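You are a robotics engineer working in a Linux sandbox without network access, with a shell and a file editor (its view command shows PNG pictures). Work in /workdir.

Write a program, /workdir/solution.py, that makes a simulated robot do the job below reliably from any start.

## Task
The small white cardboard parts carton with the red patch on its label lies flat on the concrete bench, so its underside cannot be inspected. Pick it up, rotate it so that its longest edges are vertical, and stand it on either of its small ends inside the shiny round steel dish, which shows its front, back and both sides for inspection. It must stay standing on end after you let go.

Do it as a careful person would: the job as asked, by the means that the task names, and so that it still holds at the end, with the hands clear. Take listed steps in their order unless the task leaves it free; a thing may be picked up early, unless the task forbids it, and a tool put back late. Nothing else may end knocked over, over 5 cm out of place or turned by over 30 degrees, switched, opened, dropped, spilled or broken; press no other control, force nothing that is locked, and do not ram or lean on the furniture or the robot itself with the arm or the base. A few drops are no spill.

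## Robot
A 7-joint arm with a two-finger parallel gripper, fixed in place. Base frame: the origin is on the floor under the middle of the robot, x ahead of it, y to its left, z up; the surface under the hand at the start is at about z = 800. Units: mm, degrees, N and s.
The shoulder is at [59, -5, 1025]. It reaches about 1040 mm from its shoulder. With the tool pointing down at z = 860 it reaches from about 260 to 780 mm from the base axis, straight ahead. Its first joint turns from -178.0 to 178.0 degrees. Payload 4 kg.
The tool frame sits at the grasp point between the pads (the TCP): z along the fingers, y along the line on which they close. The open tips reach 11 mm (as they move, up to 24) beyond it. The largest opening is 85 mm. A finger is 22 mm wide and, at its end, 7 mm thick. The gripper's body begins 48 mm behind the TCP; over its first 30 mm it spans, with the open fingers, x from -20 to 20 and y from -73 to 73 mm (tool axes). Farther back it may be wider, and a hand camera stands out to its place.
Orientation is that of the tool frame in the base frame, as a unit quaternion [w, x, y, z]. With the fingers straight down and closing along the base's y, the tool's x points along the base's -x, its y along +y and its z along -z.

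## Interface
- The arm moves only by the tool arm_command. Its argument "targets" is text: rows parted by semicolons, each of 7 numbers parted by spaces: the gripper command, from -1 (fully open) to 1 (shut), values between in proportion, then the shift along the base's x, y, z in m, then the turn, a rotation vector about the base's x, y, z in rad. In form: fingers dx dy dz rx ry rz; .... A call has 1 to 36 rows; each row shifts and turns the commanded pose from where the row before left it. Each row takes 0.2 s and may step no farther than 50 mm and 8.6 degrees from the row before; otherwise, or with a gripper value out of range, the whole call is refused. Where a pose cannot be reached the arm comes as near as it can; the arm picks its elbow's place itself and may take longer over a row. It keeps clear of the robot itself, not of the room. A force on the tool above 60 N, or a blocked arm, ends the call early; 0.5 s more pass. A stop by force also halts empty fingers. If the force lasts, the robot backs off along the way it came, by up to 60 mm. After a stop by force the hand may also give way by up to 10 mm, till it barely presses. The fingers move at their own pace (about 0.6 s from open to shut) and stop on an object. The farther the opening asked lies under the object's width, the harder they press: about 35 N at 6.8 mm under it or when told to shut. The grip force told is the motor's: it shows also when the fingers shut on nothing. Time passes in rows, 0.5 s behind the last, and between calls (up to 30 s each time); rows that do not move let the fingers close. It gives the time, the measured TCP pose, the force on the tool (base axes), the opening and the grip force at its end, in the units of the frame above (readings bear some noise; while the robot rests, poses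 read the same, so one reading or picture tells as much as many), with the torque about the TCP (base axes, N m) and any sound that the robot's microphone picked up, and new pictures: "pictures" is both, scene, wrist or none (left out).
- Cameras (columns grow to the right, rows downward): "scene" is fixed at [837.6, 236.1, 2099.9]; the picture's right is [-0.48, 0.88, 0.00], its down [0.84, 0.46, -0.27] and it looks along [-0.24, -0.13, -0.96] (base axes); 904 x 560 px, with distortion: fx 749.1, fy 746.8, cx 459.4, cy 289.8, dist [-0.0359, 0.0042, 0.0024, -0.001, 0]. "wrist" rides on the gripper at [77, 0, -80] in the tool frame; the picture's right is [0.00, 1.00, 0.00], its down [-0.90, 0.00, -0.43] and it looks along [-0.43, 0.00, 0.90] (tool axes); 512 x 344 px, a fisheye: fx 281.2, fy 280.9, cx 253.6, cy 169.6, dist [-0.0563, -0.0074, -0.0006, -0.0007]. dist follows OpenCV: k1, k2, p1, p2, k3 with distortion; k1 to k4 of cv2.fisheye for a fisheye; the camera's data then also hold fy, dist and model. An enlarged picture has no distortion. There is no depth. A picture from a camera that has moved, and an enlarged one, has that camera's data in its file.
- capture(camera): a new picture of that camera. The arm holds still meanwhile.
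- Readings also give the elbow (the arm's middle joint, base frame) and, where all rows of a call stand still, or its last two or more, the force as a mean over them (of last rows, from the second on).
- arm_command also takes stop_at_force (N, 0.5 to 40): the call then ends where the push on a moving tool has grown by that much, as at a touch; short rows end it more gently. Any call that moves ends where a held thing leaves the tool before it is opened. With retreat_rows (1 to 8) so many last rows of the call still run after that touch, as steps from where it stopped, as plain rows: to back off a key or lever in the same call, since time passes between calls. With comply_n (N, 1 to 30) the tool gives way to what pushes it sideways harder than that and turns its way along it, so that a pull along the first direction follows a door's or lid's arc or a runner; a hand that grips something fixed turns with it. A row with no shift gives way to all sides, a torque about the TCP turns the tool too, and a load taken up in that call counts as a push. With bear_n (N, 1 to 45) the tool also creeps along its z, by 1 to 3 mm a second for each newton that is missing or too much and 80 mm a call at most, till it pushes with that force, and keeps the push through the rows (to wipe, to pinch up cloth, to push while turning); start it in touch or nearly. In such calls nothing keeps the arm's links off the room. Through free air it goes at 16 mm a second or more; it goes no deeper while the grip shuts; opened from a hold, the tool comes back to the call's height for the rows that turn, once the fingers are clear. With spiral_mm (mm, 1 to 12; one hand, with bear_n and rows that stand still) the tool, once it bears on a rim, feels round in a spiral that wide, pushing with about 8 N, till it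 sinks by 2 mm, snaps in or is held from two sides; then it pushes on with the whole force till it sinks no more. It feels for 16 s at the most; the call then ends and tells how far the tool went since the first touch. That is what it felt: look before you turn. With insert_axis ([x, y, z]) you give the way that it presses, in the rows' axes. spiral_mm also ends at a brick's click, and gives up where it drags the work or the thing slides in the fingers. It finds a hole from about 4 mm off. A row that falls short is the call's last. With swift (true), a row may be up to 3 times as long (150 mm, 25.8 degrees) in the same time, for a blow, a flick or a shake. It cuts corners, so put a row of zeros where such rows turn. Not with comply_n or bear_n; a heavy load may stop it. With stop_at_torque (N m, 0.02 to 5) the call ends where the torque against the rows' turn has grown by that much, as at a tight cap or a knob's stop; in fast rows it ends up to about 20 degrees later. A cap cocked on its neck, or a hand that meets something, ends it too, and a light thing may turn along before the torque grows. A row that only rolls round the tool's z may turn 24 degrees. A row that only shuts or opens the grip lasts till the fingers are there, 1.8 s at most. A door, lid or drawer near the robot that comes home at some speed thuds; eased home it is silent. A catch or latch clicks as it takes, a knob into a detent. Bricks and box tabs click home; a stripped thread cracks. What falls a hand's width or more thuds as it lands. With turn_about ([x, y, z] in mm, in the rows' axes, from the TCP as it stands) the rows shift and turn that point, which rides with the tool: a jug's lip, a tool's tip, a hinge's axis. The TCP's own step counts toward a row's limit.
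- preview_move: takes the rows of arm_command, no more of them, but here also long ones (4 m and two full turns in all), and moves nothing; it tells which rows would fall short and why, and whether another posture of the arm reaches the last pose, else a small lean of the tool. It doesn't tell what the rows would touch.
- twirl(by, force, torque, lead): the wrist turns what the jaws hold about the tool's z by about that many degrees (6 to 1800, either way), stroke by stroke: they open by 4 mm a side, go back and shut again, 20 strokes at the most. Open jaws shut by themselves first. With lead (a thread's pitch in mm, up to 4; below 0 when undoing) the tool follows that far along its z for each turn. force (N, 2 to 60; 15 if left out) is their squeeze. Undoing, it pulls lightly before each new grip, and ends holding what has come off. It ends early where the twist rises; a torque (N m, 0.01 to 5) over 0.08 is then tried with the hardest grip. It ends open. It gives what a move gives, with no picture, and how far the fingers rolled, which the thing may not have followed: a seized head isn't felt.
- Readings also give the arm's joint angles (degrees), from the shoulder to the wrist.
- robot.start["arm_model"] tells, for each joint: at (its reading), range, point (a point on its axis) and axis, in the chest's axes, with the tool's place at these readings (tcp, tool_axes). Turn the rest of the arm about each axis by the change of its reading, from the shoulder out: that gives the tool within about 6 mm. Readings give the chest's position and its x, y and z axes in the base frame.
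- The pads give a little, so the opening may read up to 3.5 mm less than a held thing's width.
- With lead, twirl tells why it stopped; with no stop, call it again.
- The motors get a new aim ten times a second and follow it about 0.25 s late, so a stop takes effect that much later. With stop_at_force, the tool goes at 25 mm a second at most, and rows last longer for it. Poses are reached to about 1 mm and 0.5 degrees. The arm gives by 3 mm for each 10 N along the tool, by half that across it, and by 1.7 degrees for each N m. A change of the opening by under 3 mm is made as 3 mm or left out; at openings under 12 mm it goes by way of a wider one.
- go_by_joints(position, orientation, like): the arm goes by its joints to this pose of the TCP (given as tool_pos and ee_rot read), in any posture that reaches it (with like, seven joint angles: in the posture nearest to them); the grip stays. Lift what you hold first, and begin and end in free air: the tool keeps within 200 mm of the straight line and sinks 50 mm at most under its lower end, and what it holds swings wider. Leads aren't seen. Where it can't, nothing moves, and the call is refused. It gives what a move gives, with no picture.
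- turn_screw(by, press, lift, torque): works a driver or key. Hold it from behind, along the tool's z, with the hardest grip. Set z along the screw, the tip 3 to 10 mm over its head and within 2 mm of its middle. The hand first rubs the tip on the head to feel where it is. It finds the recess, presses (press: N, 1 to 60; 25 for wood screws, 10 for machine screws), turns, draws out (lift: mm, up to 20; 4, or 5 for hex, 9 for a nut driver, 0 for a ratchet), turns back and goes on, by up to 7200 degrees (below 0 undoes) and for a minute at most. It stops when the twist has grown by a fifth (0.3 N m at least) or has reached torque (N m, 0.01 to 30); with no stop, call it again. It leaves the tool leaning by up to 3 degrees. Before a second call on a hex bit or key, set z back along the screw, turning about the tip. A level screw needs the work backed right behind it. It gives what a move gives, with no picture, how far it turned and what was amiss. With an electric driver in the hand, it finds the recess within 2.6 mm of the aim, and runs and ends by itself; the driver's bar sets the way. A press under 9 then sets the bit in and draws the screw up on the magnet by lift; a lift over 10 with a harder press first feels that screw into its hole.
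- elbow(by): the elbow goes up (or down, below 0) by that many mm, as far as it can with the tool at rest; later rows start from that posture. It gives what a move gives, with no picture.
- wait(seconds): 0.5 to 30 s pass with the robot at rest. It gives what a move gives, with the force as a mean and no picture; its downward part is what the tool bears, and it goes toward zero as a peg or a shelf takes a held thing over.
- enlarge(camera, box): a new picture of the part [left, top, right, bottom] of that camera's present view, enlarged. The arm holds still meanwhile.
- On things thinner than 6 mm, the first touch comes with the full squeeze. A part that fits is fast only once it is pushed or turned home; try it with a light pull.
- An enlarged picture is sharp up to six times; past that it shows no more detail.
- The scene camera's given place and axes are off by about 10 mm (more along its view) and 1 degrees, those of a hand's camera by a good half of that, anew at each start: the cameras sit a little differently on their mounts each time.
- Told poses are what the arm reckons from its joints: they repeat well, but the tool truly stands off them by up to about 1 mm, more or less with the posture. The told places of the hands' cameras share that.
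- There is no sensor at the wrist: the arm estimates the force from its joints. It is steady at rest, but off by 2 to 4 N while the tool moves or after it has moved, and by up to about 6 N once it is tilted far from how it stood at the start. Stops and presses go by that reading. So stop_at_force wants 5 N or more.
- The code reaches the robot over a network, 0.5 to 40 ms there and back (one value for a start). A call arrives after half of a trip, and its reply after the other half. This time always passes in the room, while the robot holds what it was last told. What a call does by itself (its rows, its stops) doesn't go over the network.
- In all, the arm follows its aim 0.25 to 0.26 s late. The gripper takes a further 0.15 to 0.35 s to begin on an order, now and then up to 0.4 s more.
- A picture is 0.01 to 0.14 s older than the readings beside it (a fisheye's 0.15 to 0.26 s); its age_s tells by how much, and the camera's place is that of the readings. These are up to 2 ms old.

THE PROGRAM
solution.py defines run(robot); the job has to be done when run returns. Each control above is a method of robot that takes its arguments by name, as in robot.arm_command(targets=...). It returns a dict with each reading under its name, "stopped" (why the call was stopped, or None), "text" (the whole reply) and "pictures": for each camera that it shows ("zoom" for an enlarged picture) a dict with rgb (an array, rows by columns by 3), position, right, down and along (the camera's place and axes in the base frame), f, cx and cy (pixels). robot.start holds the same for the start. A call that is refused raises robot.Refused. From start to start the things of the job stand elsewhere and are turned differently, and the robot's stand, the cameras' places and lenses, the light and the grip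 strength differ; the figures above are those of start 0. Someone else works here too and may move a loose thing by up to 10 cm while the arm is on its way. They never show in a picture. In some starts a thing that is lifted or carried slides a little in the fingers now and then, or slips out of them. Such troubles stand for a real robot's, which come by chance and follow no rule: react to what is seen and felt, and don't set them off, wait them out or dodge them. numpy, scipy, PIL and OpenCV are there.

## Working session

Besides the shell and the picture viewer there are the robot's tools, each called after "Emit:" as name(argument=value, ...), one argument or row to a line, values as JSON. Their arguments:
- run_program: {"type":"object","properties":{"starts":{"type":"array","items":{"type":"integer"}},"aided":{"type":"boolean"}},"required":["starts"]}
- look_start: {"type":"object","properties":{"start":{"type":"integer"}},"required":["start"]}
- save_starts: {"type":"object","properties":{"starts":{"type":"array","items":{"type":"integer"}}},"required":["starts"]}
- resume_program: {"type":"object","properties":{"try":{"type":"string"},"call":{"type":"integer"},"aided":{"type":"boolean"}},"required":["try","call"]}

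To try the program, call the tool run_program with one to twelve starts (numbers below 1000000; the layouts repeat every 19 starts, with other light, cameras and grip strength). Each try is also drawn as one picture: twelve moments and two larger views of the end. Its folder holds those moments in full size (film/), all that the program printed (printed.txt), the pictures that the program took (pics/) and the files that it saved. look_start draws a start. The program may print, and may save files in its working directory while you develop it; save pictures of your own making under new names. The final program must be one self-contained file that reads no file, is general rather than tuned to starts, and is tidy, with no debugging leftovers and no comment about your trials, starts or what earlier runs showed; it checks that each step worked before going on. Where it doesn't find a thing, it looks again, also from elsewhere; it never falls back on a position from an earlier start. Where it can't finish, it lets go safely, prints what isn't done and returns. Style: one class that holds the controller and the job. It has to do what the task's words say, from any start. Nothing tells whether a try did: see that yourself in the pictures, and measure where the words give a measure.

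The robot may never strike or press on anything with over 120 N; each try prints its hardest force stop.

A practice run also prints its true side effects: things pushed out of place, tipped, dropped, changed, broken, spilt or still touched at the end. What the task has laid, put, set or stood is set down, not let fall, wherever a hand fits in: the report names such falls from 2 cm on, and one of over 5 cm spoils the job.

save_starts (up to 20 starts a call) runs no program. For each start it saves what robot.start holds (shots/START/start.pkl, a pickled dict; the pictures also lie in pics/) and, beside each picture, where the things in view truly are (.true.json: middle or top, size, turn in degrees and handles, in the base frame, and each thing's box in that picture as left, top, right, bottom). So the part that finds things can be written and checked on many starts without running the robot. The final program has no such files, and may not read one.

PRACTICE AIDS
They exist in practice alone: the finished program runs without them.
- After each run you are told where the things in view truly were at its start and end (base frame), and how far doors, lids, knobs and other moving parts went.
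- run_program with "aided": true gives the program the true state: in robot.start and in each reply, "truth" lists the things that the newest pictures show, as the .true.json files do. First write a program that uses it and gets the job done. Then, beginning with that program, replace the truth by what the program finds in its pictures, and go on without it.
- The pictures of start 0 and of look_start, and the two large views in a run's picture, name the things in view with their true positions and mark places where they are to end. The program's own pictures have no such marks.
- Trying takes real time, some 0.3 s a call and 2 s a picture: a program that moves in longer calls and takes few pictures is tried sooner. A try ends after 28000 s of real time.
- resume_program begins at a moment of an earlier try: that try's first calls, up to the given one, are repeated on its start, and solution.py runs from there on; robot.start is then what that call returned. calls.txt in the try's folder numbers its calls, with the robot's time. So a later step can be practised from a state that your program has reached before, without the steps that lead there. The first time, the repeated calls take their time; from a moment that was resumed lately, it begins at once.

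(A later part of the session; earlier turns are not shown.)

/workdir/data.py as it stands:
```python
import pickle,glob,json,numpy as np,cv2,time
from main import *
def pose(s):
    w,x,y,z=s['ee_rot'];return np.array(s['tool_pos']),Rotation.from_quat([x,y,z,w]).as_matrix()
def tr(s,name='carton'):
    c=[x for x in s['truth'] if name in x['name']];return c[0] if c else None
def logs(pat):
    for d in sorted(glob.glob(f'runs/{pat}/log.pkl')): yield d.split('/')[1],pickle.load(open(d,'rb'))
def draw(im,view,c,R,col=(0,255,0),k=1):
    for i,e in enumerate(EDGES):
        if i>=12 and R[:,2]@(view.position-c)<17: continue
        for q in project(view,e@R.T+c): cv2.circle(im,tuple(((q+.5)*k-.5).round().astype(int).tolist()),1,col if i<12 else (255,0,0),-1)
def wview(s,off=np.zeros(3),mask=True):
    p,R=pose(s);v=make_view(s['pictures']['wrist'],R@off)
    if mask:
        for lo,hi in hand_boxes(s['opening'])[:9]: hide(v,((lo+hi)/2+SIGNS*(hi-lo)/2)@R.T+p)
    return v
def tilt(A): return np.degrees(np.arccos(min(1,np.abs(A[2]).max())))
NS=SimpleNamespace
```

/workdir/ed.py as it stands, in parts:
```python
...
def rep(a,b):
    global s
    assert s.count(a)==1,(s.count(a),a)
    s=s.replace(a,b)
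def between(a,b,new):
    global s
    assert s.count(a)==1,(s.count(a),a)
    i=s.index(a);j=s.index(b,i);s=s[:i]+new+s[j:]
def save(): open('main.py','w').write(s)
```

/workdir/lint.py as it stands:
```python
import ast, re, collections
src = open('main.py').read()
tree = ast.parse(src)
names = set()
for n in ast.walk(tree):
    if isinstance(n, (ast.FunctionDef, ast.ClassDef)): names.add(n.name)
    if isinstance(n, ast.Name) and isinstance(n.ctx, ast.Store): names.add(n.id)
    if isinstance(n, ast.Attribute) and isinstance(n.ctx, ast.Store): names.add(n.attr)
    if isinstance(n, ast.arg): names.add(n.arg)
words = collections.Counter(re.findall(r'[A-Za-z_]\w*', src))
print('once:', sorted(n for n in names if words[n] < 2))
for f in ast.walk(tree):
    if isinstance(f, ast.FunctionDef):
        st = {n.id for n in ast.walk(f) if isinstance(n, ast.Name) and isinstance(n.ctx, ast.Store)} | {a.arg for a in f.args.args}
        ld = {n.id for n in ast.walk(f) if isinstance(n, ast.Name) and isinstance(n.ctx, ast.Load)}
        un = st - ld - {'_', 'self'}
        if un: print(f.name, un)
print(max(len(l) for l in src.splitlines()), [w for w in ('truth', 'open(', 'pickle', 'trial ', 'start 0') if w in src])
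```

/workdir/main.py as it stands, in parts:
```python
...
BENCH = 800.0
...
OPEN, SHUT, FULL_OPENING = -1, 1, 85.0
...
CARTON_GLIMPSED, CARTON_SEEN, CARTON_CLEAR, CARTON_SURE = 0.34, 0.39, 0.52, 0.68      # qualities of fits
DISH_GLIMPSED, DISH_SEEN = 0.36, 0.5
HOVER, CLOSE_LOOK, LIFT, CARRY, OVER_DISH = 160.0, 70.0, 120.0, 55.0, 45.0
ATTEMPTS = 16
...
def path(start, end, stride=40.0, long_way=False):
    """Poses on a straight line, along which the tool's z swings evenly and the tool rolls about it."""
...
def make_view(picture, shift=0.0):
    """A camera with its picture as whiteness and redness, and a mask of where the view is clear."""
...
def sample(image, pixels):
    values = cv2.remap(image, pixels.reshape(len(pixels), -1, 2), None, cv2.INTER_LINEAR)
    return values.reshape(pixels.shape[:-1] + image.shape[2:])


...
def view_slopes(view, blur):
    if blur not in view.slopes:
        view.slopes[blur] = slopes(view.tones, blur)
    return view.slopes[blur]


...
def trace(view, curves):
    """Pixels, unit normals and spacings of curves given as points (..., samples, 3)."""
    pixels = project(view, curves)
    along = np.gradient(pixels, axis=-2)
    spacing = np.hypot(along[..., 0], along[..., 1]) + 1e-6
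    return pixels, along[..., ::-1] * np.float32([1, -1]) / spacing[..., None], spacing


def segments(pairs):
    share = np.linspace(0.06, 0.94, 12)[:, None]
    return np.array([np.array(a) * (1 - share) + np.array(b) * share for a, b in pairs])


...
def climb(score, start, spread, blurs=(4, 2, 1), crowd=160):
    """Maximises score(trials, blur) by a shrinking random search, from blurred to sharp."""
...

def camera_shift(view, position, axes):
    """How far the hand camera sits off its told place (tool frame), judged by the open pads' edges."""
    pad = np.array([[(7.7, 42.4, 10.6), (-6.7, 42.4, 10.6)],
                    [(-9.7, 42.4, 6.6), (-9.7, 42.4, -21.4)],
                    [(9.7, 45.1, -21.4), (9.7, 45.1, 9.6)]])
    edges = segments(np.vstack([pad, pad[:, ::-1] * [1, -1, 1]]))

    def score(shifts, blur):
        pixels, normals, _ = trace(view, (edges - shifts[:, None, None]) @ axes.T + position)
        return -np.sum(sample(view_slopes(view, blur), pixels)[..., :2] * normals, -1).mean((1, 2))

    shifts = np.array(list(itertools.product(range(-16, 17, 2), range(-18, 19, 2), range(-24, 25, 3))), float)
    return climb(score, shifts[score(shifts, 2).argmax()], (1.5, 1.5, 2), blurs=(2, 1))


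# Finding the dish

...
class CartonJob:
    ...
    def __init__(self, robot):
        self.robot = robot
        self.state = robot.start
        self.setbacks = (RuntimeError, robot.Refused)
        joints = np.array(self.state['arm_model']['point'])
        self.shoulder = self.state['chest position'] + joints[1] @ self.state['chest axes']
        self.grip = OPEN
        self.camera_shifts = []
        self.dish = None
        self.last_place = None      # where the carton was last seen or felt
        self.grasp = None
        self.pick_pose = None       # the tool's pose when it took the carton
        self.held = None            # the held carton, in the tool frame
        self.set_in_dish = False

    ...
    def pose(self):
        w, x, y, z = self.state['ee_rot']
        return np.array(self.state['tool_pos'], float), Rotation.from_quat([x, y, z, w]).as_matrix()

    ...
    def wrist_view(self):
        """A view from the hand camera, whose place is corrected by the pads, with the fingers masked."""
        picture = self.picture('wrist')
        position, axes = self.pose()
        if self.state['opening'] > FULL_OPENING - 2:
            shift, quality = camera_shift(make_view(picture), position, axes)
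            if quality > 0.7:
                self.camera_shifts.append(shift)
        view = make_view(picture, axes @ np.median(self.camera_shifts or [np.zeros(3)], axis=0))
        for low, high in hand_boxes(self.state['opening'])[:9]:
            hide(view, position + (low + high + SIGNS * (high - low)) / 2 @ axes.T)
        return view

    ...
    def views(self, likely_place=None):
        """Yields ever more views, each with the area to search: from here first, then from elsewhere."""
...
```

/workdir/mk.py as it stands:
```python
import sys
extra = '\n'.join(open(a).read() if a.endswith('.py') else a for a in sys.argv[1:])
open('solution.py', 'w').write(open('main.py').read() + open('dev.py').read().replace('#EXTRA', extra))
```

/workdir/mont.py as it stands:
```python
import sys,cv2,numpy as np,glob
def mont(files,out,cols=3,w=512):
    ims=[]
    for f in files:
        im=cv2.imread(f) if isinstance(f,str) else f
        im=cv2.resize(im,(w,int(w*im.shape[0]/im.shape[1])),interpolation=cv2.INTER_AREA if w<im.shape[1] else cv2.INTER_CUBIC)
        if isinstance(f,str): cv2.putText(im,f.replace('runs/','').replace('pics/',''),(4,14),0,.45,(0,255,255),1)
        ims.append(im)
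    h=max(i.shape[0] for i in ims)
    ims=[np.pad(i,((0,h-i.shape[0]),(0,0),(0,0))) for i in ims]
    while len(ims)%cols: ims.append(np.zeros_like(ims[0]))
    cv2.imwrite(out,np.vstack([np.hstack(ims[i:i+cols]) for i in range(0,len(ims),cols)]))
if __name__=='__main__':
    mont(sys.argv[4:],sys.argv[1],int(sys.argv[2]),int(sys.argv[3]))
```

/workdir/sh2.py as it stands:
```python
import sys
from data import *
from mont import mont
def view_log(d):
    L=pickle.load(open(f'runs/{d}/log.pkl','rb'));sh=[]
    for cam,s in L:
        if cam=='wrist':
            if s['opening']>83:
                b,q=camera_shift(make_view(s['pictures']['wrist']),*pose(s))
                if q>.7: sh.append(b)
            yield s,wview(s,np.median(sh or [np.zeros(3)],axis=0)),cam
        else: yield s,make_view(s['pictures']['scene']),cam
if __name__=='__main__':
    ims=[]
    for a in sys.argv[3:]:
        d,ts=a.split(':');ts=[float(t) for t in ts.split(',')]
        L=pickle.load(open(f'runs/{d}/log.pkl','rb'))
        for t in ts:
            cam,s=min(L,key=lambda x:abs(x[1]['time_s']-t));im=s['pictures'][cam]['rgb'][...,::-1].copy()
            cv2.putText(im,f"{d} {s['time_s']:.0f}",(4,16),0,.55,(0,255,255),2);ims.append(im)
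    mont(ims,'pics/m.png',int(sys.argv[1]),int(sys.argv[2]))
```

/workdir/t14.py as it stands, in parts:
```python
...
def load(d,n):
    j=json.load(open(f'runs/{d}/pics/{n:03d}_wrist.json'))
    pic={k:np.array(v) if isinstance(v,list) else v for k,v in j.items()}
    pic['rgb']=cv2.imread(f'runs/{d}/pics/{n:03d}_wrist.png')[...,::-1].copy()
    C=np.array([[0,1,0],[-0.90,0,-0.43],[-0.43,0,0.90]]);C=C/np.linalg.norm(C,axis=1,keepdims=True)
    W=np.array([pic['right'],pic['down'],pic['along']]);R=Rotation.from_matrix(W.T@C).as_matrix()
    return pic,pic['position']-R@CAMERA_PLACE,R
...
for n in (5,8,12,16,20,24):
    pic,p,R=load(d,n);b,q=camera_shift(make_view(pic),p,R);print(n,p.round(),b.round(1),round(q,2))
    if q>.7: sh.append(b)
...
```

View /workdir/pics/m.png

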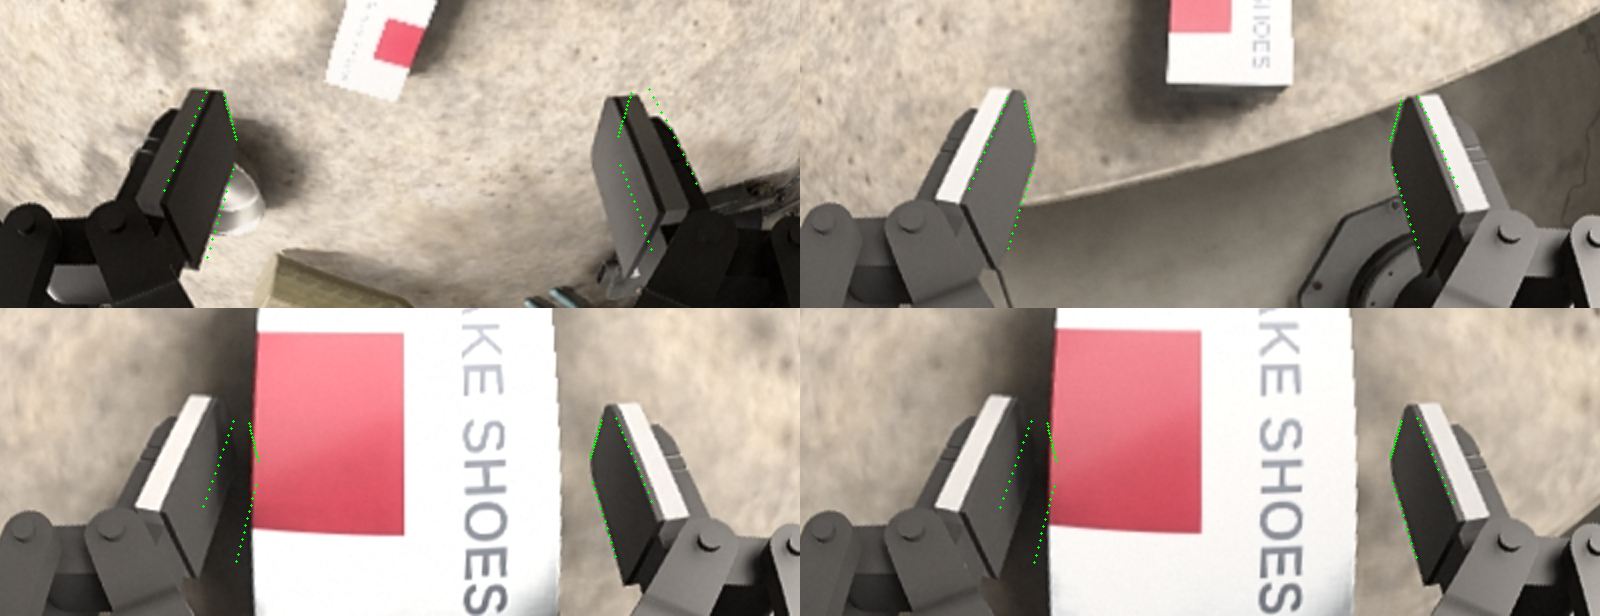

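```bash
cd /workdir && ls shots | wc -l; cat fing.py | head -40; python - <<'EOF'
import pickle
s=pickle.load(open('/workdir/shift.pkl','rb'));print(type(s),len(s)); 
try: print(list(s.items())[:2])
except Exception: print(s[:2])
EOF
```

```text
59
import pickle,numpy as np,cv2
from scipy.spatial.transform import Rotation as Rot
from mont import mont
def proj(c,P):
    d=np.asarray(P,float)-c['position'];x,y,z=d@c['right'],d@c['down'],d@c['along']
    r=np.hypot(x,y)+1e-9;t=np.arctan2(r,z);k=c['dist'];td=t*(1+k[0]*t**2+k[1]*t**4+k[2]*t**6+k[3]*t**8)
    return np.stack([c['cx']+c['f']*td*x/r,c['cy']+c['fy']*td*y/r],-1)
ims=[]
for i in range(19):
    s=pickle.load(open(f'shots/{i}/start.pkl','rb'));c=s['pictures']['wrist']
    w,x,y,z=s['ee_rot'];R=Rot.from_quat([x,y,z,w]).as_matrix();p=np.array(s['tool_pos'])
    print(i,(R.T@(c['position']-p)).round(1),(R.T@c['along']).round(3),(R.T@c['right']).round(3),c['f'],c['cx'],c['cy'],c['dist'],c['age_s'],s['opening'])
    im=cv2.resize(c['rgb'][...,::-1],None,fx=2,fy=2,interpolation=cv2.INTER_CUBIC)
    im=(255*(im/255.)**.6).astype(np.uint8)
    for sy in(-1,1):
        P=np.array([[11,42.6*sy,11],[-11,42.6*sy,11],[-11,42.6*sy,-26],[11,42.6*sy,-26]])@R.T+p
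        for q in proj(c,P): cv2.circle(im,tuple(((q+.5)*2-.5).round().astype(int)),2,(0,255,0),-1)
    ims.append(im[360:,100:-100])
mont(ims[:12],'pics/m.png',2,824)
<class 'dict'> 23
[('004_start1', array([ 3.76800596, -2.31988668,  5.40040938])), ('004_start10', array([-5.6734489 ,  1.32121394, 16.00997848]))]
```

```bash
cd /workdir && cat > t20.py <<'EOF'
exec(open('t14.py').read().split("d='021")[0])
import os
from multiprocessing import Pool
pad = np.array([[(7.7, 42.4, 10.6), (-6.7, 42.4, 10.6)],[(-9.7, 42.4, 6.6), (-9.7, 42.4, -21.4)],[(9.7, 45.1, -21.4), (9.7, 45.1, 9.6)]])
PE = segments(np.vstack([pad, pad[:, ::-1] * [1, -1, 1]]))
SH = np.array(list(itertools.product(range(-16, 17, 2), range(-18, 19, 2), range(-24, 25, 3))), float)
def pooled(views,p,R,prior=0.0001):
    v=views[-1];F={b:np.mean([view_slopes(w,b)[...,:2] for w in views],0) for b in (1,2)}
    def score(s,b):
        px,n,_=trace(v,(PE-s[:,None,None])@R.T+p)
        return -np.sum(sample(F[b],px)*n,-1).mean((1,2))-prior*np.sum(s**2,1)
    return climb(score,SH[score(SH,2).argmax()],(1.5,1.5,2),blurs=(2,1))
def opens(d):
    """start picture, then open-finger pictures up to the first grip, then later ones"""
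    if os.path.exists(f'runs/{d}/log.pkl'):
        L=pickle.load(open(f'runs/{d}/log.pkl','rb'))
        S=[(s['pictures']['wrist'],*pose(s)) for c,s in L if c=='wrist' and s['opening']>83]
        if not S: return []
        pic0,_,_=load(d,0);pic,p,R=S[0]
        pic0={**pic,'rgb':pic0['rgb']}
        return [(pic0,p,R)]+S
    ns=sorted(int(f[-14:-11]) for f in glob.glob(f'runs/{d}/pics/*_wrist.json'))
    S=[load(d,n) for n in ns]
    return S[:4]+S[-1:]
def one(d):
    S=opens(d)
    if len(S)<4: return None
    V=[(make_view(pic),p,R) for pic,p,R in S[:14]]
    single=[(*camera_shift(v,p,R),p[2]) for v,p,R in V]
    high=[V[0]]+[x for x in V[1:] if x[1][2]>BENCH+60]
    pool=[pooled([x[0] for x in high[:k]],*high[k-1][1:]) for k in (2,3,len(high)) if k<=len(high)]
    nostart=[pooled([x[0] for x in high[1:k]],*high[k-1][1:]) for k in (2,3) if k<=len(high)]
    return d,single,pool,nostart
if __name__=='__main__':
    seen={}
    for p in sorted(glob.glob('runs/0[12]*_start*')):
        d=p.split('/')[1]
        if os.path.exists(f'{p}/pics/000_wrist.json') and int(d[:3])>=12: seen[d.split('_')[1]]=d
    with Pool(2) as P: R=[r for r in P.map(one,list(seen.values())) if r]
    pickle.dump(R,open('pool.pkl','wb'));print(len(R))
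EOF
time python t20.py; cat > t21.py <<'EOF'
import pickle,numpy as np
R=pickle.load(open('pool.pkl','rb'))
rows=[]
for d,single,pool,nostart in R:
    if len(pool)<3: continue
    ref=pool[-1][0]
    def old(k):
        a=[s for s,q,z in single[1:k] if q>.7];return np.median(a,0) if a else np.zeros(3)
    e=[np.linalg.norm(x-ref) for x in (old(2),old(3),old(4),pool[0][0],pool[1][0],nostart[0][0],nostart[1][0])]
    rows.append(e+[pool[0][1],pool[1][1],pool[2][1]])
    if max(e)>3: print(d,ref.round(1),np.round(e,1),np.round([p[1] for p in pool],2),np.round([q for s,q,z in single[:5]],2))
rows=np.array(rows);print(len(rows));print(np.percentile(rows,[0,5,50,90,97,100],axis=0).round(2))
print('std of shifts',np.std([r[2][-1][0] for r in R],0).round(1),np.mean([r[2][-1][0] for r in R],0).round(1),np.abs([r[2][-1][0] for r in R]).max(0).round(1))
EOF
python t21.py
```

```text
125
023_start1023 [ 4.1 -5.2  3. ] [7.2 0.2 0.2 0.1 0.1 0.4 0.3] [0.67 0.72 0.72] [0.76 0.6  0.82 0.55 0.73]
026_start1042 [ 8.8 -0.9 -2.9] [9.3 9.3 9.3 1.3 1.6 1.2 1.5] [0.57 0.59 0.6 ] [0.47 0.58 0.68 0.65 0.48]
125
[[0.05 0.03 0.03 0.01 0.   0.04 0.03 0.52 0.58 0.6 ]
 [0.06 0.06 0.08 0.02 0.02 0.06 0.06 0.76 0.73 0.73]
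 [0.65 0.62 0.64 0.56 0.62 0.61 0.64 0.83 0.83 0.82]
 [1.61 1.52 1.52 1.59 1.54 1.55 1.49 0.87 0.87 0.86]
 [1.87 1.81 1.81 1.83 1.83 1.79 1.75 0.88 0.88 0.87]
 [9.34 9.34 9.34 2.02 2.31 1.9  2.29 0.89 0.89 0.88]]
std of shifts [4.4 3.5 6.6] [-0.3  0.   0. ] [11.2  8.1 19.6]
real	0m52.955s
user	1m40.066s
sys	0m2.927s
```

```bash
cd /workdir && python - <<'EOF'
from ed import *
between('def camera_shift(view, position, axes):','# Finding the dish','''def camera_shift(views, position, axes):
    """How far the hand camera sits off its told place (tool frame), judged by the open pads' edges.

    The pads show at the same place in all views, while what lies behind them averages out.
    The tool pose is that of the last view.
    """
    pad = np.array([[(7.7, 42.4, 10.6), (-6.7, 42.4, 10.6)],
                    [(-9.7, 42.4, 6.6), (-9.7, 42.4, -21.4)],
                    [(9.7, 45.1, -21.4), (9.7, 45.1, 9.6)]])
    edges = segments(np.vstack([pad, pad[:, ::-1] * [1, -1, 1]]))
    fields = {blur: np.mean([view_slopes(view, blur)[..., :2] for view in views], 0) for blur in (1, 2)}

    def score(shifts, blur):
        pixels, normals, _ = trace(views[-1], (edges - shifts[:, None, None]) @ axes.T + position)
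        return -np.sum(sample(fields[blur], pixels) * normals, -1).mean((1, 2)) - 0.0001 * np.sum(shifts ** 2, 1)

    shifts = np.array(list(itertools.product(range(-16, 17, 2), range(-18, 19, 2), range(-24, 25, 3))), float)
    return climb(score, shifts[score(shifts, 2).argmax()], (1.5, 1.5, 2), blurs=(2, 1))


''')
rep('''        self.camera_shifts = []
''','''        self.pad_views = []         # hand camera views of the open pads with nothing between them
        self.camera_shift = np.zeros(3)
''')
rep('''        if self.state['opening'] > FULL_OPENING - 2:
            shift, quality = camera_shift(make_view(picture), position, axes)
            if quality > 0.7:
                self.camera_shifts.append(shift)
        view = make_view(picture, axes @ np.median(self.camera_shifts or [np.zeros(3)], axis=0))
''','''        if self.state['opening'] > FULL_OPENING - 2 and position[2] > BENCH + CLOSE_LOOK and len(self.pad_views) < 10:
            self.pad_views.append(make_view(picture))
            shift, quality = camera_shift(self.pad_views, position, axes)
            if quality > PADS_SEEN:
                self.camera_shift = shift
        view = make_view(picture, axes @ self.camera_shift)
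''')
rep('''DISH_GLIMPSED, DISH_SEEN = 0.36, 0.5
''','''DISH_GLIMPSED, DISH_SEEN, PADS_SEEN = 0.36, 0.5, 0.4
''')
save()
EOF
cat ed.py; grep -n -A26 '^def camera_shift' main.py; python lint.py
sed -i 's/camera_shift(make_view(s\[.pictures.\]\[.wrist.\]),/camera_shift([make_view(s["pictures"]["wrist"])],/' sh2.py; sed -i 's/camera_shift(make_view(pic),/camera_shift([make_view(pic)],/' t14.py; cp main.py solution.py
```

```text
s=open('main.py').read()
def rep(a,b):
    global s
    assert s.count(a)==1,(s.count(a),a)
    s=s.replace(a,b)
def between(a,b,new):
    global s
    assert s.count(a)==1,(s.count(a),a)
    i=s.index(a);j=s.index(b,i);s=s[:i]+new+s[j:]
def save(): open('main.py','w').write(s)
311:def camera_shift(views, position, axes):
312-    """How far the hand camera sits off its told place (tool frame), judged by the open pads' edges.
313-
314-    The pads show at the same place in all views, while what lies behind them averages out.
315-    The tool pose is that of the last view.
316-    """
317-    pad = np.array([[(7.7, 42.4, 10.6), (-6.7, 42.4, 10.6)],
318-                    [(-9.7, 42.4, 6.6), (-9.7, 42.4, -21.4)],
319-                    [(9.7, 45.1, -21.4), (9.7, 45.1, 9.6)]])
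320-    edges = segments(np.vstack([pad, pad[:, ::-1] * [1, -1, 1]]))
321-    fields = {blur: np.mean([view_slopes(view, blur)[..., :2] for view in views], 0) for blur in (1, 2)}
322-
323-    def score(shifts, blur):
324-        pixels, normals, _ = trace(views[-1], (edges - shifts[:, None, None]) @ axes.T + position)
325-        return -np.sum(sample(fields[blur], pixels) * normals, -1).mean((1, 2)) - 0.0001 * np.sum(shifts ** 2, 1)
326-
327-    shifts = np.array(list(itertools.product(range(-16, 17, 2), range(-18, 19, 2), range(-24, 25, 3))), float)
328-    return climb(score, shifts[score(shifts, 2).argmax()], (1.5, 1.5, 2), blurs=(2, 1))
329-
330-
331-# Finding the dish
332-
333-def dish_score(view, places, blur):
334-    """How well dishes at these places (x, y) agree with the picture, by their rims and floors."""
335-    ring = turn(np.arange(0, 360, 6)[:, None] * UP) @ X
336-    centres = np.insert(places, 2, 0, axis=1)[:, None]
337-    rim, floor = centres + RIM_RADIUS * ring + RIM_Z * UP, centres + FLOOR_RADIUS * ring + FLOOR_Z * UP
once: ['__init__']
120 []
```

```bash
cd /workdir && python mk.py
```

```text
(no output)
```

Emit:
run_program(
  starts=[1042,1023,402,403,404,405,406,407,408,409,410,411],
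  aided=true,
)

```text
start 1042: the program ran to its end; ended at 51 s after 26 calls; force stops 0; side effects: none; picture: runs/027_start1042/film.png
truly, at the start (base frame, mm): white parts carton middle [504.0, 266.0, 817.0], turned 163.0 degrees; parts dish top [694.0, 73.0, 814.0], turned 126.0 degrees
truly, at the end (base frame, mm): white parts carton middle [692.0, 75.0, 864.0], turned -34.0 degrees; parts dish top [694.0, 73.0, 814.0], turned 126.0 degrees; steel parts dish middle [694.0, 73.0, 821.0], turned 126.0 degrees; petrol bottle middle [932.0, 229.0, 843.0], turned 149.0 degrees
Done: the carton stands on end in the dish.

start 1023: the program ran to its end; ended at 69 s after 42 calls; force stops 0; side effects: none; picture: runs/027_start1023/film.png
truly, at the start (base frame, mm): white parts carton middle [504.0, 266.0, 817.0], turned 163.0 degrees; parts dish top [694.0, 73.0, 814.0], turned 126.0 degrees
truly, at the end (base frame, mm): white parts carton middle [691.0, 72.0, 864.0], turned -56.0 degrees; parts dish top [694.0, 73.0, 814.0], turned 126.0 degrees; steel parts dish middle [694.0, 73.0, 821.0], turned 126.0 degrees; petrol bottle middle [932.0, 229.0, 843.0], turned 149.0 degrees
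Setback: the carton is not in the fingers.
Done: the carton stands on end in the dish.

start 402: the program ran to its end; ended at 41 s after 26 calls; force stops 0; side effects: none; picture: runs/027_start402/film.png
truly, at the start (base frame, mm): white parts carton middle [660.0, 2.0, 817.0], turned 57.0 degrees; parts dish top [548.0, -335.0, 814.0], turned 8.0 degrees
truly, at the end (base frame, mm): white parts carton middle [545.0, -335.0, 864.0], turned 19.0 degrees; parts dish top [548.0, -335.0, 814.0], turned 8.0 degrees; steel parts dish middle [548.0, -335.0, 821.0], turned 8.0 degrees; paint brush middle [390.0, -530.0, 808.0], turned -85.0 degrees; scouring pad middle [530.0, -570.0, 805.0]; petrol bottle middle [879.0, -382.0, 843.0], turned 59.0 degrees; wire brush middle [650.0, -650.0, 820.0], turned -98.0 degrees
Done: the carton stands on end in the dish.

start 403: the program ran to its end; ended at 43 s after 27 calls; force stops 0; side effects: none; picture: runs/027_start403/film.png
truly, at the start (base frame, mm): white parts carton middle [759.0, 219.0, 817.0], turned 60.0 degrees; parts dish top [893.0, -50.0, 814.0], turned -90.0 degrees
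truly, at the end (base frame, mm): white parts carton middle [890.0, -51.0, 864.0], turned -57.0 degrees; parts dish top [893.0, -50.0, 814.0], turned -90.0 degrees; steel parts dish middle [893.0, -50.0, 821.0], turned -90.0 degrees; petrol bottle middle [982.0, 229.0, 843.0], turned 149.0 degrees; scouring pad middle [1170.0, -120.0, 805.0]; paint brush middle [1130.0, -260.0, 808.0], turned 5.0 degrees
Done: the carton stands on end in the dish.

start 404: the program ran to its end; ended at 55 s after 29 calls; force stops 0; side effects: none; picture: runs/027_start404/film.png
truly, at the start (base frame, mm): white parts carton middle [680.0, 48.0, 817.0], turned 169.0 degrees; parts dish top [695.0, -325.0, 814.0], turned 125.0 degrees
truly, at the end (base frame, mm): white parts carton middle [694.0, -322.0, 864.0], turned -29.0 degrees; parts dish top [695.0, -325.0, 814.0], turned 125.0 degrees; steel parts dish middle [695.0, -325.0, 821.0], turned 125.0 degrees
Done: the carton stands on end in the dish.

start 405: the program ran to its end; ended at 61 s after 36 calls; force stops 0; side effects: none; picture: runs/027_start405/film.png
truly, at the start (base frame, mm): white parts carton middle [545.0, 170.0, 817.0], turned -42.0 degrees; parts dish top [702.0, -170.0, 814.0], turned 85.0 degrees
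truly, at the end (base frame, mm): white parts carton middle [699.0, -170.0, 864.0], turned 81.0 degrees; parts dish top [702.0, -170.0, 814.0], turned 85.0 degrees; steel parts dish middle [702.0, -170.0, 821.0], turned 85.0 degrees
Done: the carton stands on end in the dish.

start 406: the program ran to its end; ended at 48 s after 26 calls; force stops 0; side effects: none; picture: runs/027_start406/film.png
truly, at the start (base frame, mm): white parts carton middle [573.0, 312.0, 817.0], turned 26.0 degrees; parts dish top [626.0, -32.0, 814.0], turned -78.0 degrees; steel parts dish middle [626.0, -32.0, 821.0], turned -78.0 degrees
truly, at the end (base frame, mm): white parts carton middle [623.0, -34.0, 864.0], turned -71.0 degrees; parts dish top [626.0, -32.0, 814.0], turned -78.0 degrees; steel parts dish middle [626.0, -32.0, 821.0], turned -78.0 degrees
Done: the carton stands on end in the dish.

start 407: the program ran to its end; ended at 46 s after 26 calls; force stops 0; side effects: none; picture: runs/027_start407/film.png
truly, at the start (base frame, mm): white parts carton middle [689.0, 80.0, 817.0], turned -176.0 degrees; parts dish top [748.0, -262.0, 814.0], turned 84.0 degrees; steel parts dish middle [748.0, -262.0, 821.0], turned 84.0 degrees
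truly, at the end (base frame, mm): white parts carton middle [746.0, -261.0, 864.0], turned -93.0 degrees; parts dish top [748.0, -262.0, 814.0], turned 84.0 degrees; steel parts dish middle [748.0, -262.0, 821.0], turned 84.0 degrees
Done: the carton stands on end in the dish.

start 408: the program ran to its end; ended at 58 s after 40 calls; force stops 0; side effects: none; picture: runs/027_start408/film.png
truly, at the start (base frame, mm): white parts carton middle [660.0, 13.0, 817.0], turned 141.0 degrees; parts dish top [641.0, -272.0, 814.0], turned -93.0 degrees; steel parts dish middle [641.0, -272.0, 821.0], turned -93.0 degrees
truly, at the end (base frame, mm): white parts carton middle [639.0, -270.0, 864.0], turned 140.0 degrees; parts dish top [641.0, -272.0, 814.0], turned -93.0 degrees; steel parts dish middle [641.0, -272.0, 821.0], turned -93.0 degrees
Setback: the carton is not in the fingers.
Done: the carton stands on end in the dish.

start 409: the program ran to its end; ended at 47 s after 29 calls; force stops 0; side effects: none; picture: runs/027_start409/film.png
truly, at the start (base frame, mm): white parts carton middle [662.0, 51.0, 817.0], turned 151.0 degrees; parts dish top [662.0, -313.0, 814.0], turned 20.0 degrees; steel parts dish middle [662.0, -313.0, 821.0], turned 20.0 degrees
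truly, at the end (base frame, mm): white parts carton middle [660.0, -313.0, 864.0], turned -145.0 degrees; parts dish top [662.0, -313.0, 814.0], turned 20.0 degrees; steel parts dish middle [662.0, -313.0, 821.0], turned 20.0 degrees
Done: the carton stands on end in the dish.

start 410: the program ran to its end; ended at 48 s after 26 calls; force stops 0; side effects: none; picture: runs/027_start410/film.png
truly, at the start (base frame, mm): white parts carton middle [648.0, 232.0, 817.0], turned 94.0 degrees; parts dish top [585.0, -136.0, 814.0], turned 70.0 degrees; steel parts dish middle [585.0, -136.0, 821.0], turned 70.0 degrees
truly, at the end (base frame, mm): white parts carton middle [582.0, -135.0, 864.0], turned 85.0 degrees; parts dish top [585.0, -136.0, 814.0], turned 70.0 degrees; steel parts dish middle [585.0, -136.0, 821.0], turned 70.0 degrees
Done: the carton stands on end in the dish.

start 411: the program ran to its end; ended at 51 s after 29 calls; force stops 0; side effects: none; picture: runs/027_start411/film.png
truly, at the start (base frame, mm): white parts carton middle [724.0, 136.0, 817.0], turned -57.0 degrees; parts dish top [819.0, -65.0, 814.0], turned -91.0 degrees
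truly, at the end (base frame, mm): white parts carton middle [821.0, -66.0, 864.0], turned -83.0 degrees; parts dish top [819.0, -65.0, 814.0], turned -91.0 degrees; steel parts dish middle [819.0, -65.0, 821.0], turned -91.0 degrees; petrol bottle middle [932.0, 179.0, 843.0], turned 149.0 degrees; scouring pad middle [1120.0, -170.0, 805.0]; paint brush middle [1080.0, -310.0, 808.0], turned 5.0 degrees
Done: the carton stands on end in the dish.
```

Emit:
run_program(
  starts=[412,413,414,415,416,417,418,419,420,421,422,423],
  aided=true,
)

```text
start 412: the program ran to its end; ended at 110 s after 71 calls; force stops 0; side effects: none; picture: runs/028_start412/film.png
truly, at the start (base frame, mm): white parts carton middle [791.0, 327.0, 817.0], turned -39.0 degrees; parts dish top [704.0, -276.0, 814.0], turned 93.0 degrees; steel parts dish middle [704.0, -276.0, 821.0], turned 93.0 degrees
truly, at the end (base frame, mm): white parts carton middle [700.0, -277.0, 864.0], turned -94.0 degrees; parts dish top [704.0, -276.0, 814.0], turned 93.0 degrees; steel parts dish middle [704.0, -276.0, 821.0], turned 93.0 degrees
Setback: the carton is not in the fingers.
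Setback: the carton is not in the fingers.
Done: the carton stands on end in the dish.

start 413: the program ran to its end; ended at 41 s after 26 calls; force stops 0; side effects: none; picture: runs/028_start413/film.png
truly, at the start (base frame, mm): white parts carton middle [580.0, 154.0, 817.0], turned 75.0 degrees; parts dish top [768.0, -181.0, 814.0], turned 170.0 degrees
truly, at the end (base frame, mm): white parts carton middle [767.0, -179.0, 864.0], turned -158.0 degrees; parts dish top [768.0, -181.0, 814.0], turned 170.0 degrees; steel parts dish middle [768.0, -181.0, 821.0], turned 170.0 degrees; paint brush middle [1030.0, -260.0, 808.0], turned 5.0 degrees; scouring pad middle [1070.0, -120.0, 805.0]
Done: the carton stands on end in the dish.

start 414: the program ran to its end; ended at 68 s after 48 calls; force stops 0; side effects: none; picture: runs/028_start414/film.png
truly, at the start (base frame, mm): white parts carton middle [461.0, 218.0, 817.0], turned 55.0 degrees; parts dish top [754.0, -233.0, 814.0], turned 31.0 degrees; steel parts dish middle [754.0, -233.0, 821.0], turned 31.0 degrees
truly, at the end (base frame, mm): white parts carton middle [752.0, -233.0, 864.0], turned 40.0 degrees; parts dish top [754.0, -233.0, 814.0], turned 31.0 degrees; steel parts dish middle [754.0, -233.0, 821.0], turned 31.0 degrees; paint brush middle [1030.0, -260.0, 808.0], turned 5.0 degrees
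Trying another grip: the arm fell 10 mm short (stopped in row 2: the force on the tool changed by as much as was asked; the commanded pose now lies on the row's line, as far along as the tool got).
Done: the carton stands on end in the dish.

start 415: the program ran to its end; ended at 126 s after 72 calls; force stops 0; side effects: none; picture: runs/028_start415/film.png
truly, at the start (base frame, mm): white parts carton middle [504.0, 266.0, 817.0], turned 163.0 degrees; parts dish top [694.0, 73.0, 814.0], turned 126.0 degrees
truly, at the end (base frame, mm): white parts carton middle [691.0, 73.0, 864.0], turned -50.0 degrees; parts dish top [694.0, 73.0, 814.0], turned 126.0 degrees; steel parts dish middle [694.0, 73.0, 821.0], turned 126.0 degrees; petrol bottle middle [932.0, 229.0, 843.0], turned 149.0 degrees
Setback: the carton is not in the fingers.
Setback: the carton is not in the fingers.
Done: the carton stands on end in the dish.

start 416: the program ran to its end; ended at 83 s after 55 calls; force stops 0; side effects: none; picture: runs/028_start416/film.png
truly, at the start (base frame, mm): white parts carton middle [665.0, 100.0, 817.0], turned -136.0 degrees; parts dish top [677.0, -68.0, 814.0], turned 154.0 degrees
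truly, at the end (base frame, mm): white parts carton middle [677.0, -70.0, 864.0], turned -19.0 degrees; parts dish top [677.0, -68.0, 814.0], turned 154.0 degrees; steel parts dish middle [677.0, -68.0, 821.0], turned 154.0 degrees
Setback: the carton is not in the fingers.
Setback: the carton is not in the fingers.
Done: the carton stands on end in the dish.

start 417: the program ran to its end; ended at 95 s after 61 calls; force stops 0; side effects: none; picture: runs/028_start417/film.png
truly, at the start (base frame, mm): white parts carton middle [623.0, 139.0, 817.0], turned -52.0 degrees; parts dish top [859.0, -33.0, 814.0], turned 102.0 degrees
truly, at the end (base frame, mm): white parts carton middle [855.0, -35.0, 864.0], turned 93.0 degrees; parts dish top [859.0, -33.0, 814.0], turned 102.0 degrees; steel parts dish middle [859.0, -33.0, 821.0], turned 102.0 degrees; petrol bottle middle [932.0, 229.0, 843.0], turned 149.0 degrees; scouring pad middle [1120.0, -120.0, 805.0]; paint brush middle [1080.0, -260.0, 808.0], turned 5.0 degrees
Trying another grip: the arm fell 24 mm short (stopped in row 2: the force on the tool changed by as much as was asked; the commanded pose now lies on the row's line, as far along as the tool got).
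Setback: the carton is not in the fingers.
Done: the carton stands on end in the dish.

start 418: the program ran to its end; ended at 40 s after 26 calls; force stops 0; side effects: none; picture: runs/028_start418/film.png
truly, at the start (base frame, mm): white parts carton middle [751.0, 336.0, 817.0], turned 81.0 degrees; parts dish top [601.0, -84.0, 814.0], turned 51.0 degrees
truly, at the end (base frame, mm): white parts carton middle [601.0, -85.0, 864.0], turned 84.0 degrees; parts dish top [601.0, -84.0, 814.0], turned 51.0 degrees; steel parts dish middle [601.0, -84.0, 821.0], turned 51.0 degrees
Done: the carton stands on end in the dish.

start 419: the program ran to its end; ended at 50 s after 26 calls; force stops 0; side effects: none; picture: runs/028_start419/film.png
truly, at the start (base frame, mm): white parts carton middle [670.0, 196.0, 817.0], turned -179.0 degrees; parts dish top [740.0, -39.0, 814.0], turned 116.0 degrees; steel parts dish middle [740.0, -39.0, 821.0], turned 116.0 degrees
truly, at the end (base frame, mm): white parts carton middle [741.0, -41.0, 864.0], turned -48.0 degrees; parts dish top [740.0, -39.0, 814.0], turned 116.0 degrees; steel parts dish middle [740.0, -39.0, 821.0], turned 116.0 degrees; petrol bottle middle [882.0, 279.0, 843.0], turned 149.0 degrees; paint brush middle [1030.0, -210.0, 808.0], turned 5.0 degrees; scouring pad middle [1070.0, -70.0, 805.0]
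Done: the carton stands on end in the dish.

start 420: the program ran to its end; ended at 76 s after 43 calls; force stops 0; side effects: none; picture: runs/028_start420/film.png
truly, at the start (base frame, mm): white parts carton middle [688.0, 74.0, 817.0], turned -121.0 degrees; parts dish top [702.0, -127.0, 814.0], turned -128.0 degrees; steel parts dish middle [702.0, -127.0, 821.0], turned -128.0 degrees
truly, at the end (base frame, mm): white parts carton middle [699.0, -125.0, 864.0], turned 89.0 degrees; parts dish top [702.0, -127.0, 814.0], turned -128.0 degrees; steel parts dish middle [702.0, -127.0, 821.0], turned -128.0 degrees
Trying another grip: the arm fell 19 mm short (stopped in row 2: the force on the tool changed by as much as was asked; the commanded pose now lies on the row's line, as far along as the tool got).
Done: the carton stands on end in the dish.

start 421: the program ran to its end; ended at 58 s after 36 calls; force stops 0; side effects: none; picture: runs/028_start421/film.png
truly, at the start (base frame, mm): white parts carton middle [660.0, 2.0, 817.0], turned 58.0 degrees; parts dish top [548.0, -335.0, 814.0], turned 8.0 degrees; steel parts dish middle [548.0, -335.0, 821.0], turned 8.0 degrees; paint brush middle [390.0, -530.0, 808.0], turned -85.0 degrees
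truly, at the end (base frame, mm): white parts carton middle [548.0, -336.0, 864.0], turned 32.0 degrees; parts dish top [548.0, -335.0, 814.0], turned 8.0 degrees; steel parts dish middle [548.0, -335.0, 821.0], turned 8.0 degrees; paint brush middle [390.0, -530.0, 808.0], turned -85.0 degrees; scouring pad middle [530.0, -570.0, 805.0]; petrol bottle middle [879.0, -382.0, 843.0], turned 59.0 degrees; engine degreaser bottle trigger middle [384.0, -737.0, 1025.0], turned to -0.0 degrees (shut 0.0, open 20.0); wire brush middle [650.0, -650.0, 820.0], turned -98.0 degrees
truly, parts that move: engine degreaser bottle trigger turns from 0 (shut) to 20 (open) degrees: -0 at the start, -0 to -0 on the way, -0 at the end
Done: the carton stands on end in the dish.

start 422: the program ran to its end; ended at 53 s after 31 calls; force stops 0; side effects: none; picture: runs/028_start422/film.png
truly, at the start (base frame, mm): white parts carton middle [759.0, 219.0, 817.0], turned 60.0 degrees; parts dish top [893.0, -50.0, 814.0], turned -90.0 degrees
truly, at the end (base frame, mm): white parts carton middle [891.0, -50.0, 864.0], turned -62.0 degrees; parts dish top [893.0, -50.0, 814.0], turned -90.0 degrees; steel parts dish middle [893.0, -50.0, 821.0], turned -90.0 degrees; petrol bottle middle [982.0, 229.0, 843.0], turned 149.0 degrees; scouring pad middle [1170.0, -120.0, 805.0]; paint brush middle [1130.0, -260.0, 808.0], turned 5.0 degrees
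Done: the carton stands on end in the dish.

start 423: the program ran to its end; ended at 65 s after 42 calls; force stops 0; side effects: none; picture: runs/028_start423/film.png
truly, at the start (base frame, mm): white parts carton middle [680.0, 48.0, 817.0], turned 169.0 degrees; parts dish top [695.0, -325.0, 814.0], turned 125.0 degrees
truly, at the end (base frame, mm): white parts carton middle [693.0, -323.0, 864.0], turned -40.0 degrees; parts dish top [695.0, -325.0, 814.0], turned 125.0 degrees; steel parts dish middle [695.0, -325.0, 821.0], turned 125.0 degrees
Done: the carton stands on end in the dish.
```

```bash
cd /workdir && python - <<'EOF'
import glob,re,numpy as np,collections
A=collections.defaultdict(list)
for f in sorted(glob.glob('runs/02[78]_*/dev.txt')):
    for l in open(f):
        m=re.match(r'(\d+) (find \w+|confirm|see_held|left_standing) .* q(-?[\d.]+) .*err\[(.*?)\]',l)
        if m:
            e=np.linalg.norm(eval(m[4]));A[m[2]].append((float(m[3]),e))
            if (e>6 and m[2]!='find S') or e>25 or float(m[3])<.42: print(f[5:17],l.strip()[:110])
        m=re.match(r'(\d+) dish (\w) .* q(-?[\d.]+) \[(.*?)\]',l)
        if m:
            e=np.linalg.norm([float(x) for x in m[4].split()]);A['dish '+m[2]].append((float(m[3]),e))
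            if e>10 and m[2]=='W' and float(m[3])>.36: print(f[5:17],l.strip())
        if 'REFUSED' in l or 'preview no' in l: print(f[5:17],l.strip()[:100])
for k,v in A.items():
    v=np.array(v);print(k,len(v),'q',np.percentile(v[:,0],[0,10,50]).round(2),'err',np.percentile(v[:,1],[50,90,100]).round(1))
EOF
```

```text
027_start102 2 REFUSED [417. 311. 986.] it found no way there; nothing moved
027_start102 2 REFUSED [366. 329. 990.] it found no way there; nothing moved
027_start104 48 left_standing [698, 82, 864] q0.47 tilt0 up0 err[6, 7, 0] moved 5.8 1.3
027_start402 2 find S [667, 30, 818] q0.66 tilt0 up2 err[7, 28, 0]
027_start403 23 preview no 24
027_start404 2 find S [678, 80, 818] q0.62 tilt0 up2 err[-2, 32, 0]
027_start405 25 confirm [544, 161, 818] q0.02 tilt0 up2 err[47, -45, 0] moved 9.4 3.1
027_start411 2 find S [718, 108, 818] q0.72 tilt0 up2 err[-6, -28, 0]
028_start412 13 confirm [782, 322, 818] q-0.01 tilt0 up2 err[60, 60, 0] moved 10.8 2.6
028_start414 2 find S [421, 246, 818] q0.68 tilt0 up2 err[-40, 28, 0]
028_start414 2 REFUSED [431. 281. 986.] it found no way there; nothing moved
028_start414 2 REFUSED [457. 297. 987.] it found no way there; nothing moved
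028_start414 31 REFUSED [459. 250. 986.] it found no way there; nothing moved
028_start414 33 REFUSED [494. 203. 986.] it found no way there; nothing moved
028_start414 37 REFUSED [494. 203. 986.] it found no way there; nothing moved
028_start415 28 confirm [507, 267, 818] q-0.01 tilt0 up2 err[-52, -54, 0] moved 3.4 0.8
028_start417 93 left_standing [851, -36, 864] q0.40 tilt0 up0 err[-4, -1, 0] moved 3.5 4.4
028_start420 15 dish W [687. -97.] q0.42 [-15.  30.]
028_start421 20 confirm [666, -9, 818] q-0.03 tilt0 up2 err[-68, 48, 0] moved 13.9 6.9
028_start422 2 REFUSED [710. 131. 986.] it found no way there; nothing moved
028_start422 32 preview no 24
028_start423 21 confirm [683, 46, 818] q0.06 tilt0 up2 err[7, -68, 1] moved 0.7 0.4
dish S 24 q [0.59 0.62 0.73] err [11.9 23.1 32.4]
find S 24 q [0.55 0.63 0.73] err [12.7 28.8 48.8]
dish W 90 q [0.24 0.61 0.67] err [  2.8   5.4 100.3]
find W 58 q [0.55 0.63 0.72] err [2.2 3.6 5.8]
confirm 75 q [-0.03  0.64  0.71] err [ 1.   2.2 84.9]
see_held 75 q [0.47 0.51 0.56] err [1.7 3.1 5.1]
left_standing 24 q [0.4  0.43 0.53] err [1.4 4.2 9.2]
find WW 12 q [0.54 0.58 0.64] err [3.3 5.4 5.8]
```

```bash
cd /workdir && cp main.py solution.py && cp main.py main_v4.py && python lint.py && grep -n '#' solution.py | cut -c1-170
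```

```text
once: ['__init__']
120 []
20:HALF = np.array([50.0, 30.0, 17.5])     # the carton's half length, width and thickness
21:PATCH = (-15.0, 25.0, -30.0, 0.0)       # the red patch on the label: x from, x to, y from, y to
22:GYRATION = 32.0                         # the radius at which the bench's friction resists its turning
27:WRIST_LENGTH = 309.5                    # from the middle of the wrist to the TCP
28:REACH = (280.0, 724.0)                  # from the shoulder to the middle of the wrist
31:CARTON_GLIMPSED, CARTON_SEEN, CARTON_CLEAR, CARTON_SURE = 0.34, 0.39, 0.52, 0.68      # qualities of fits
37:# Geometry
149:        throat = 24 if across == 2 else 29 if slant < 45 else 36    # how far behind the TCP the knuckles leave room
192:# Pictures
331:# Finding the dish
356:# Finding the carton
486:        patch_shows = scores - scores[::-1]     # against the same face turned end for end
531:        self.pad_views = []         # hand camera views of the open pads with nothing between them
534:        self.last_place = None      # where the carton was last seen or felt
536:        self.pick_pose = None       # the tool's pose when it took the carton
537:        self.held = None            # the held carton, in the tool frame
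540:    # Moving
619:    # Looking
717:    # Picking up
859:            if self.state['opening'] > grasp.width + 0.9:     # wedged askew: each new grip squares it more
871:    # Standing it in the dish
957:    # The job
```

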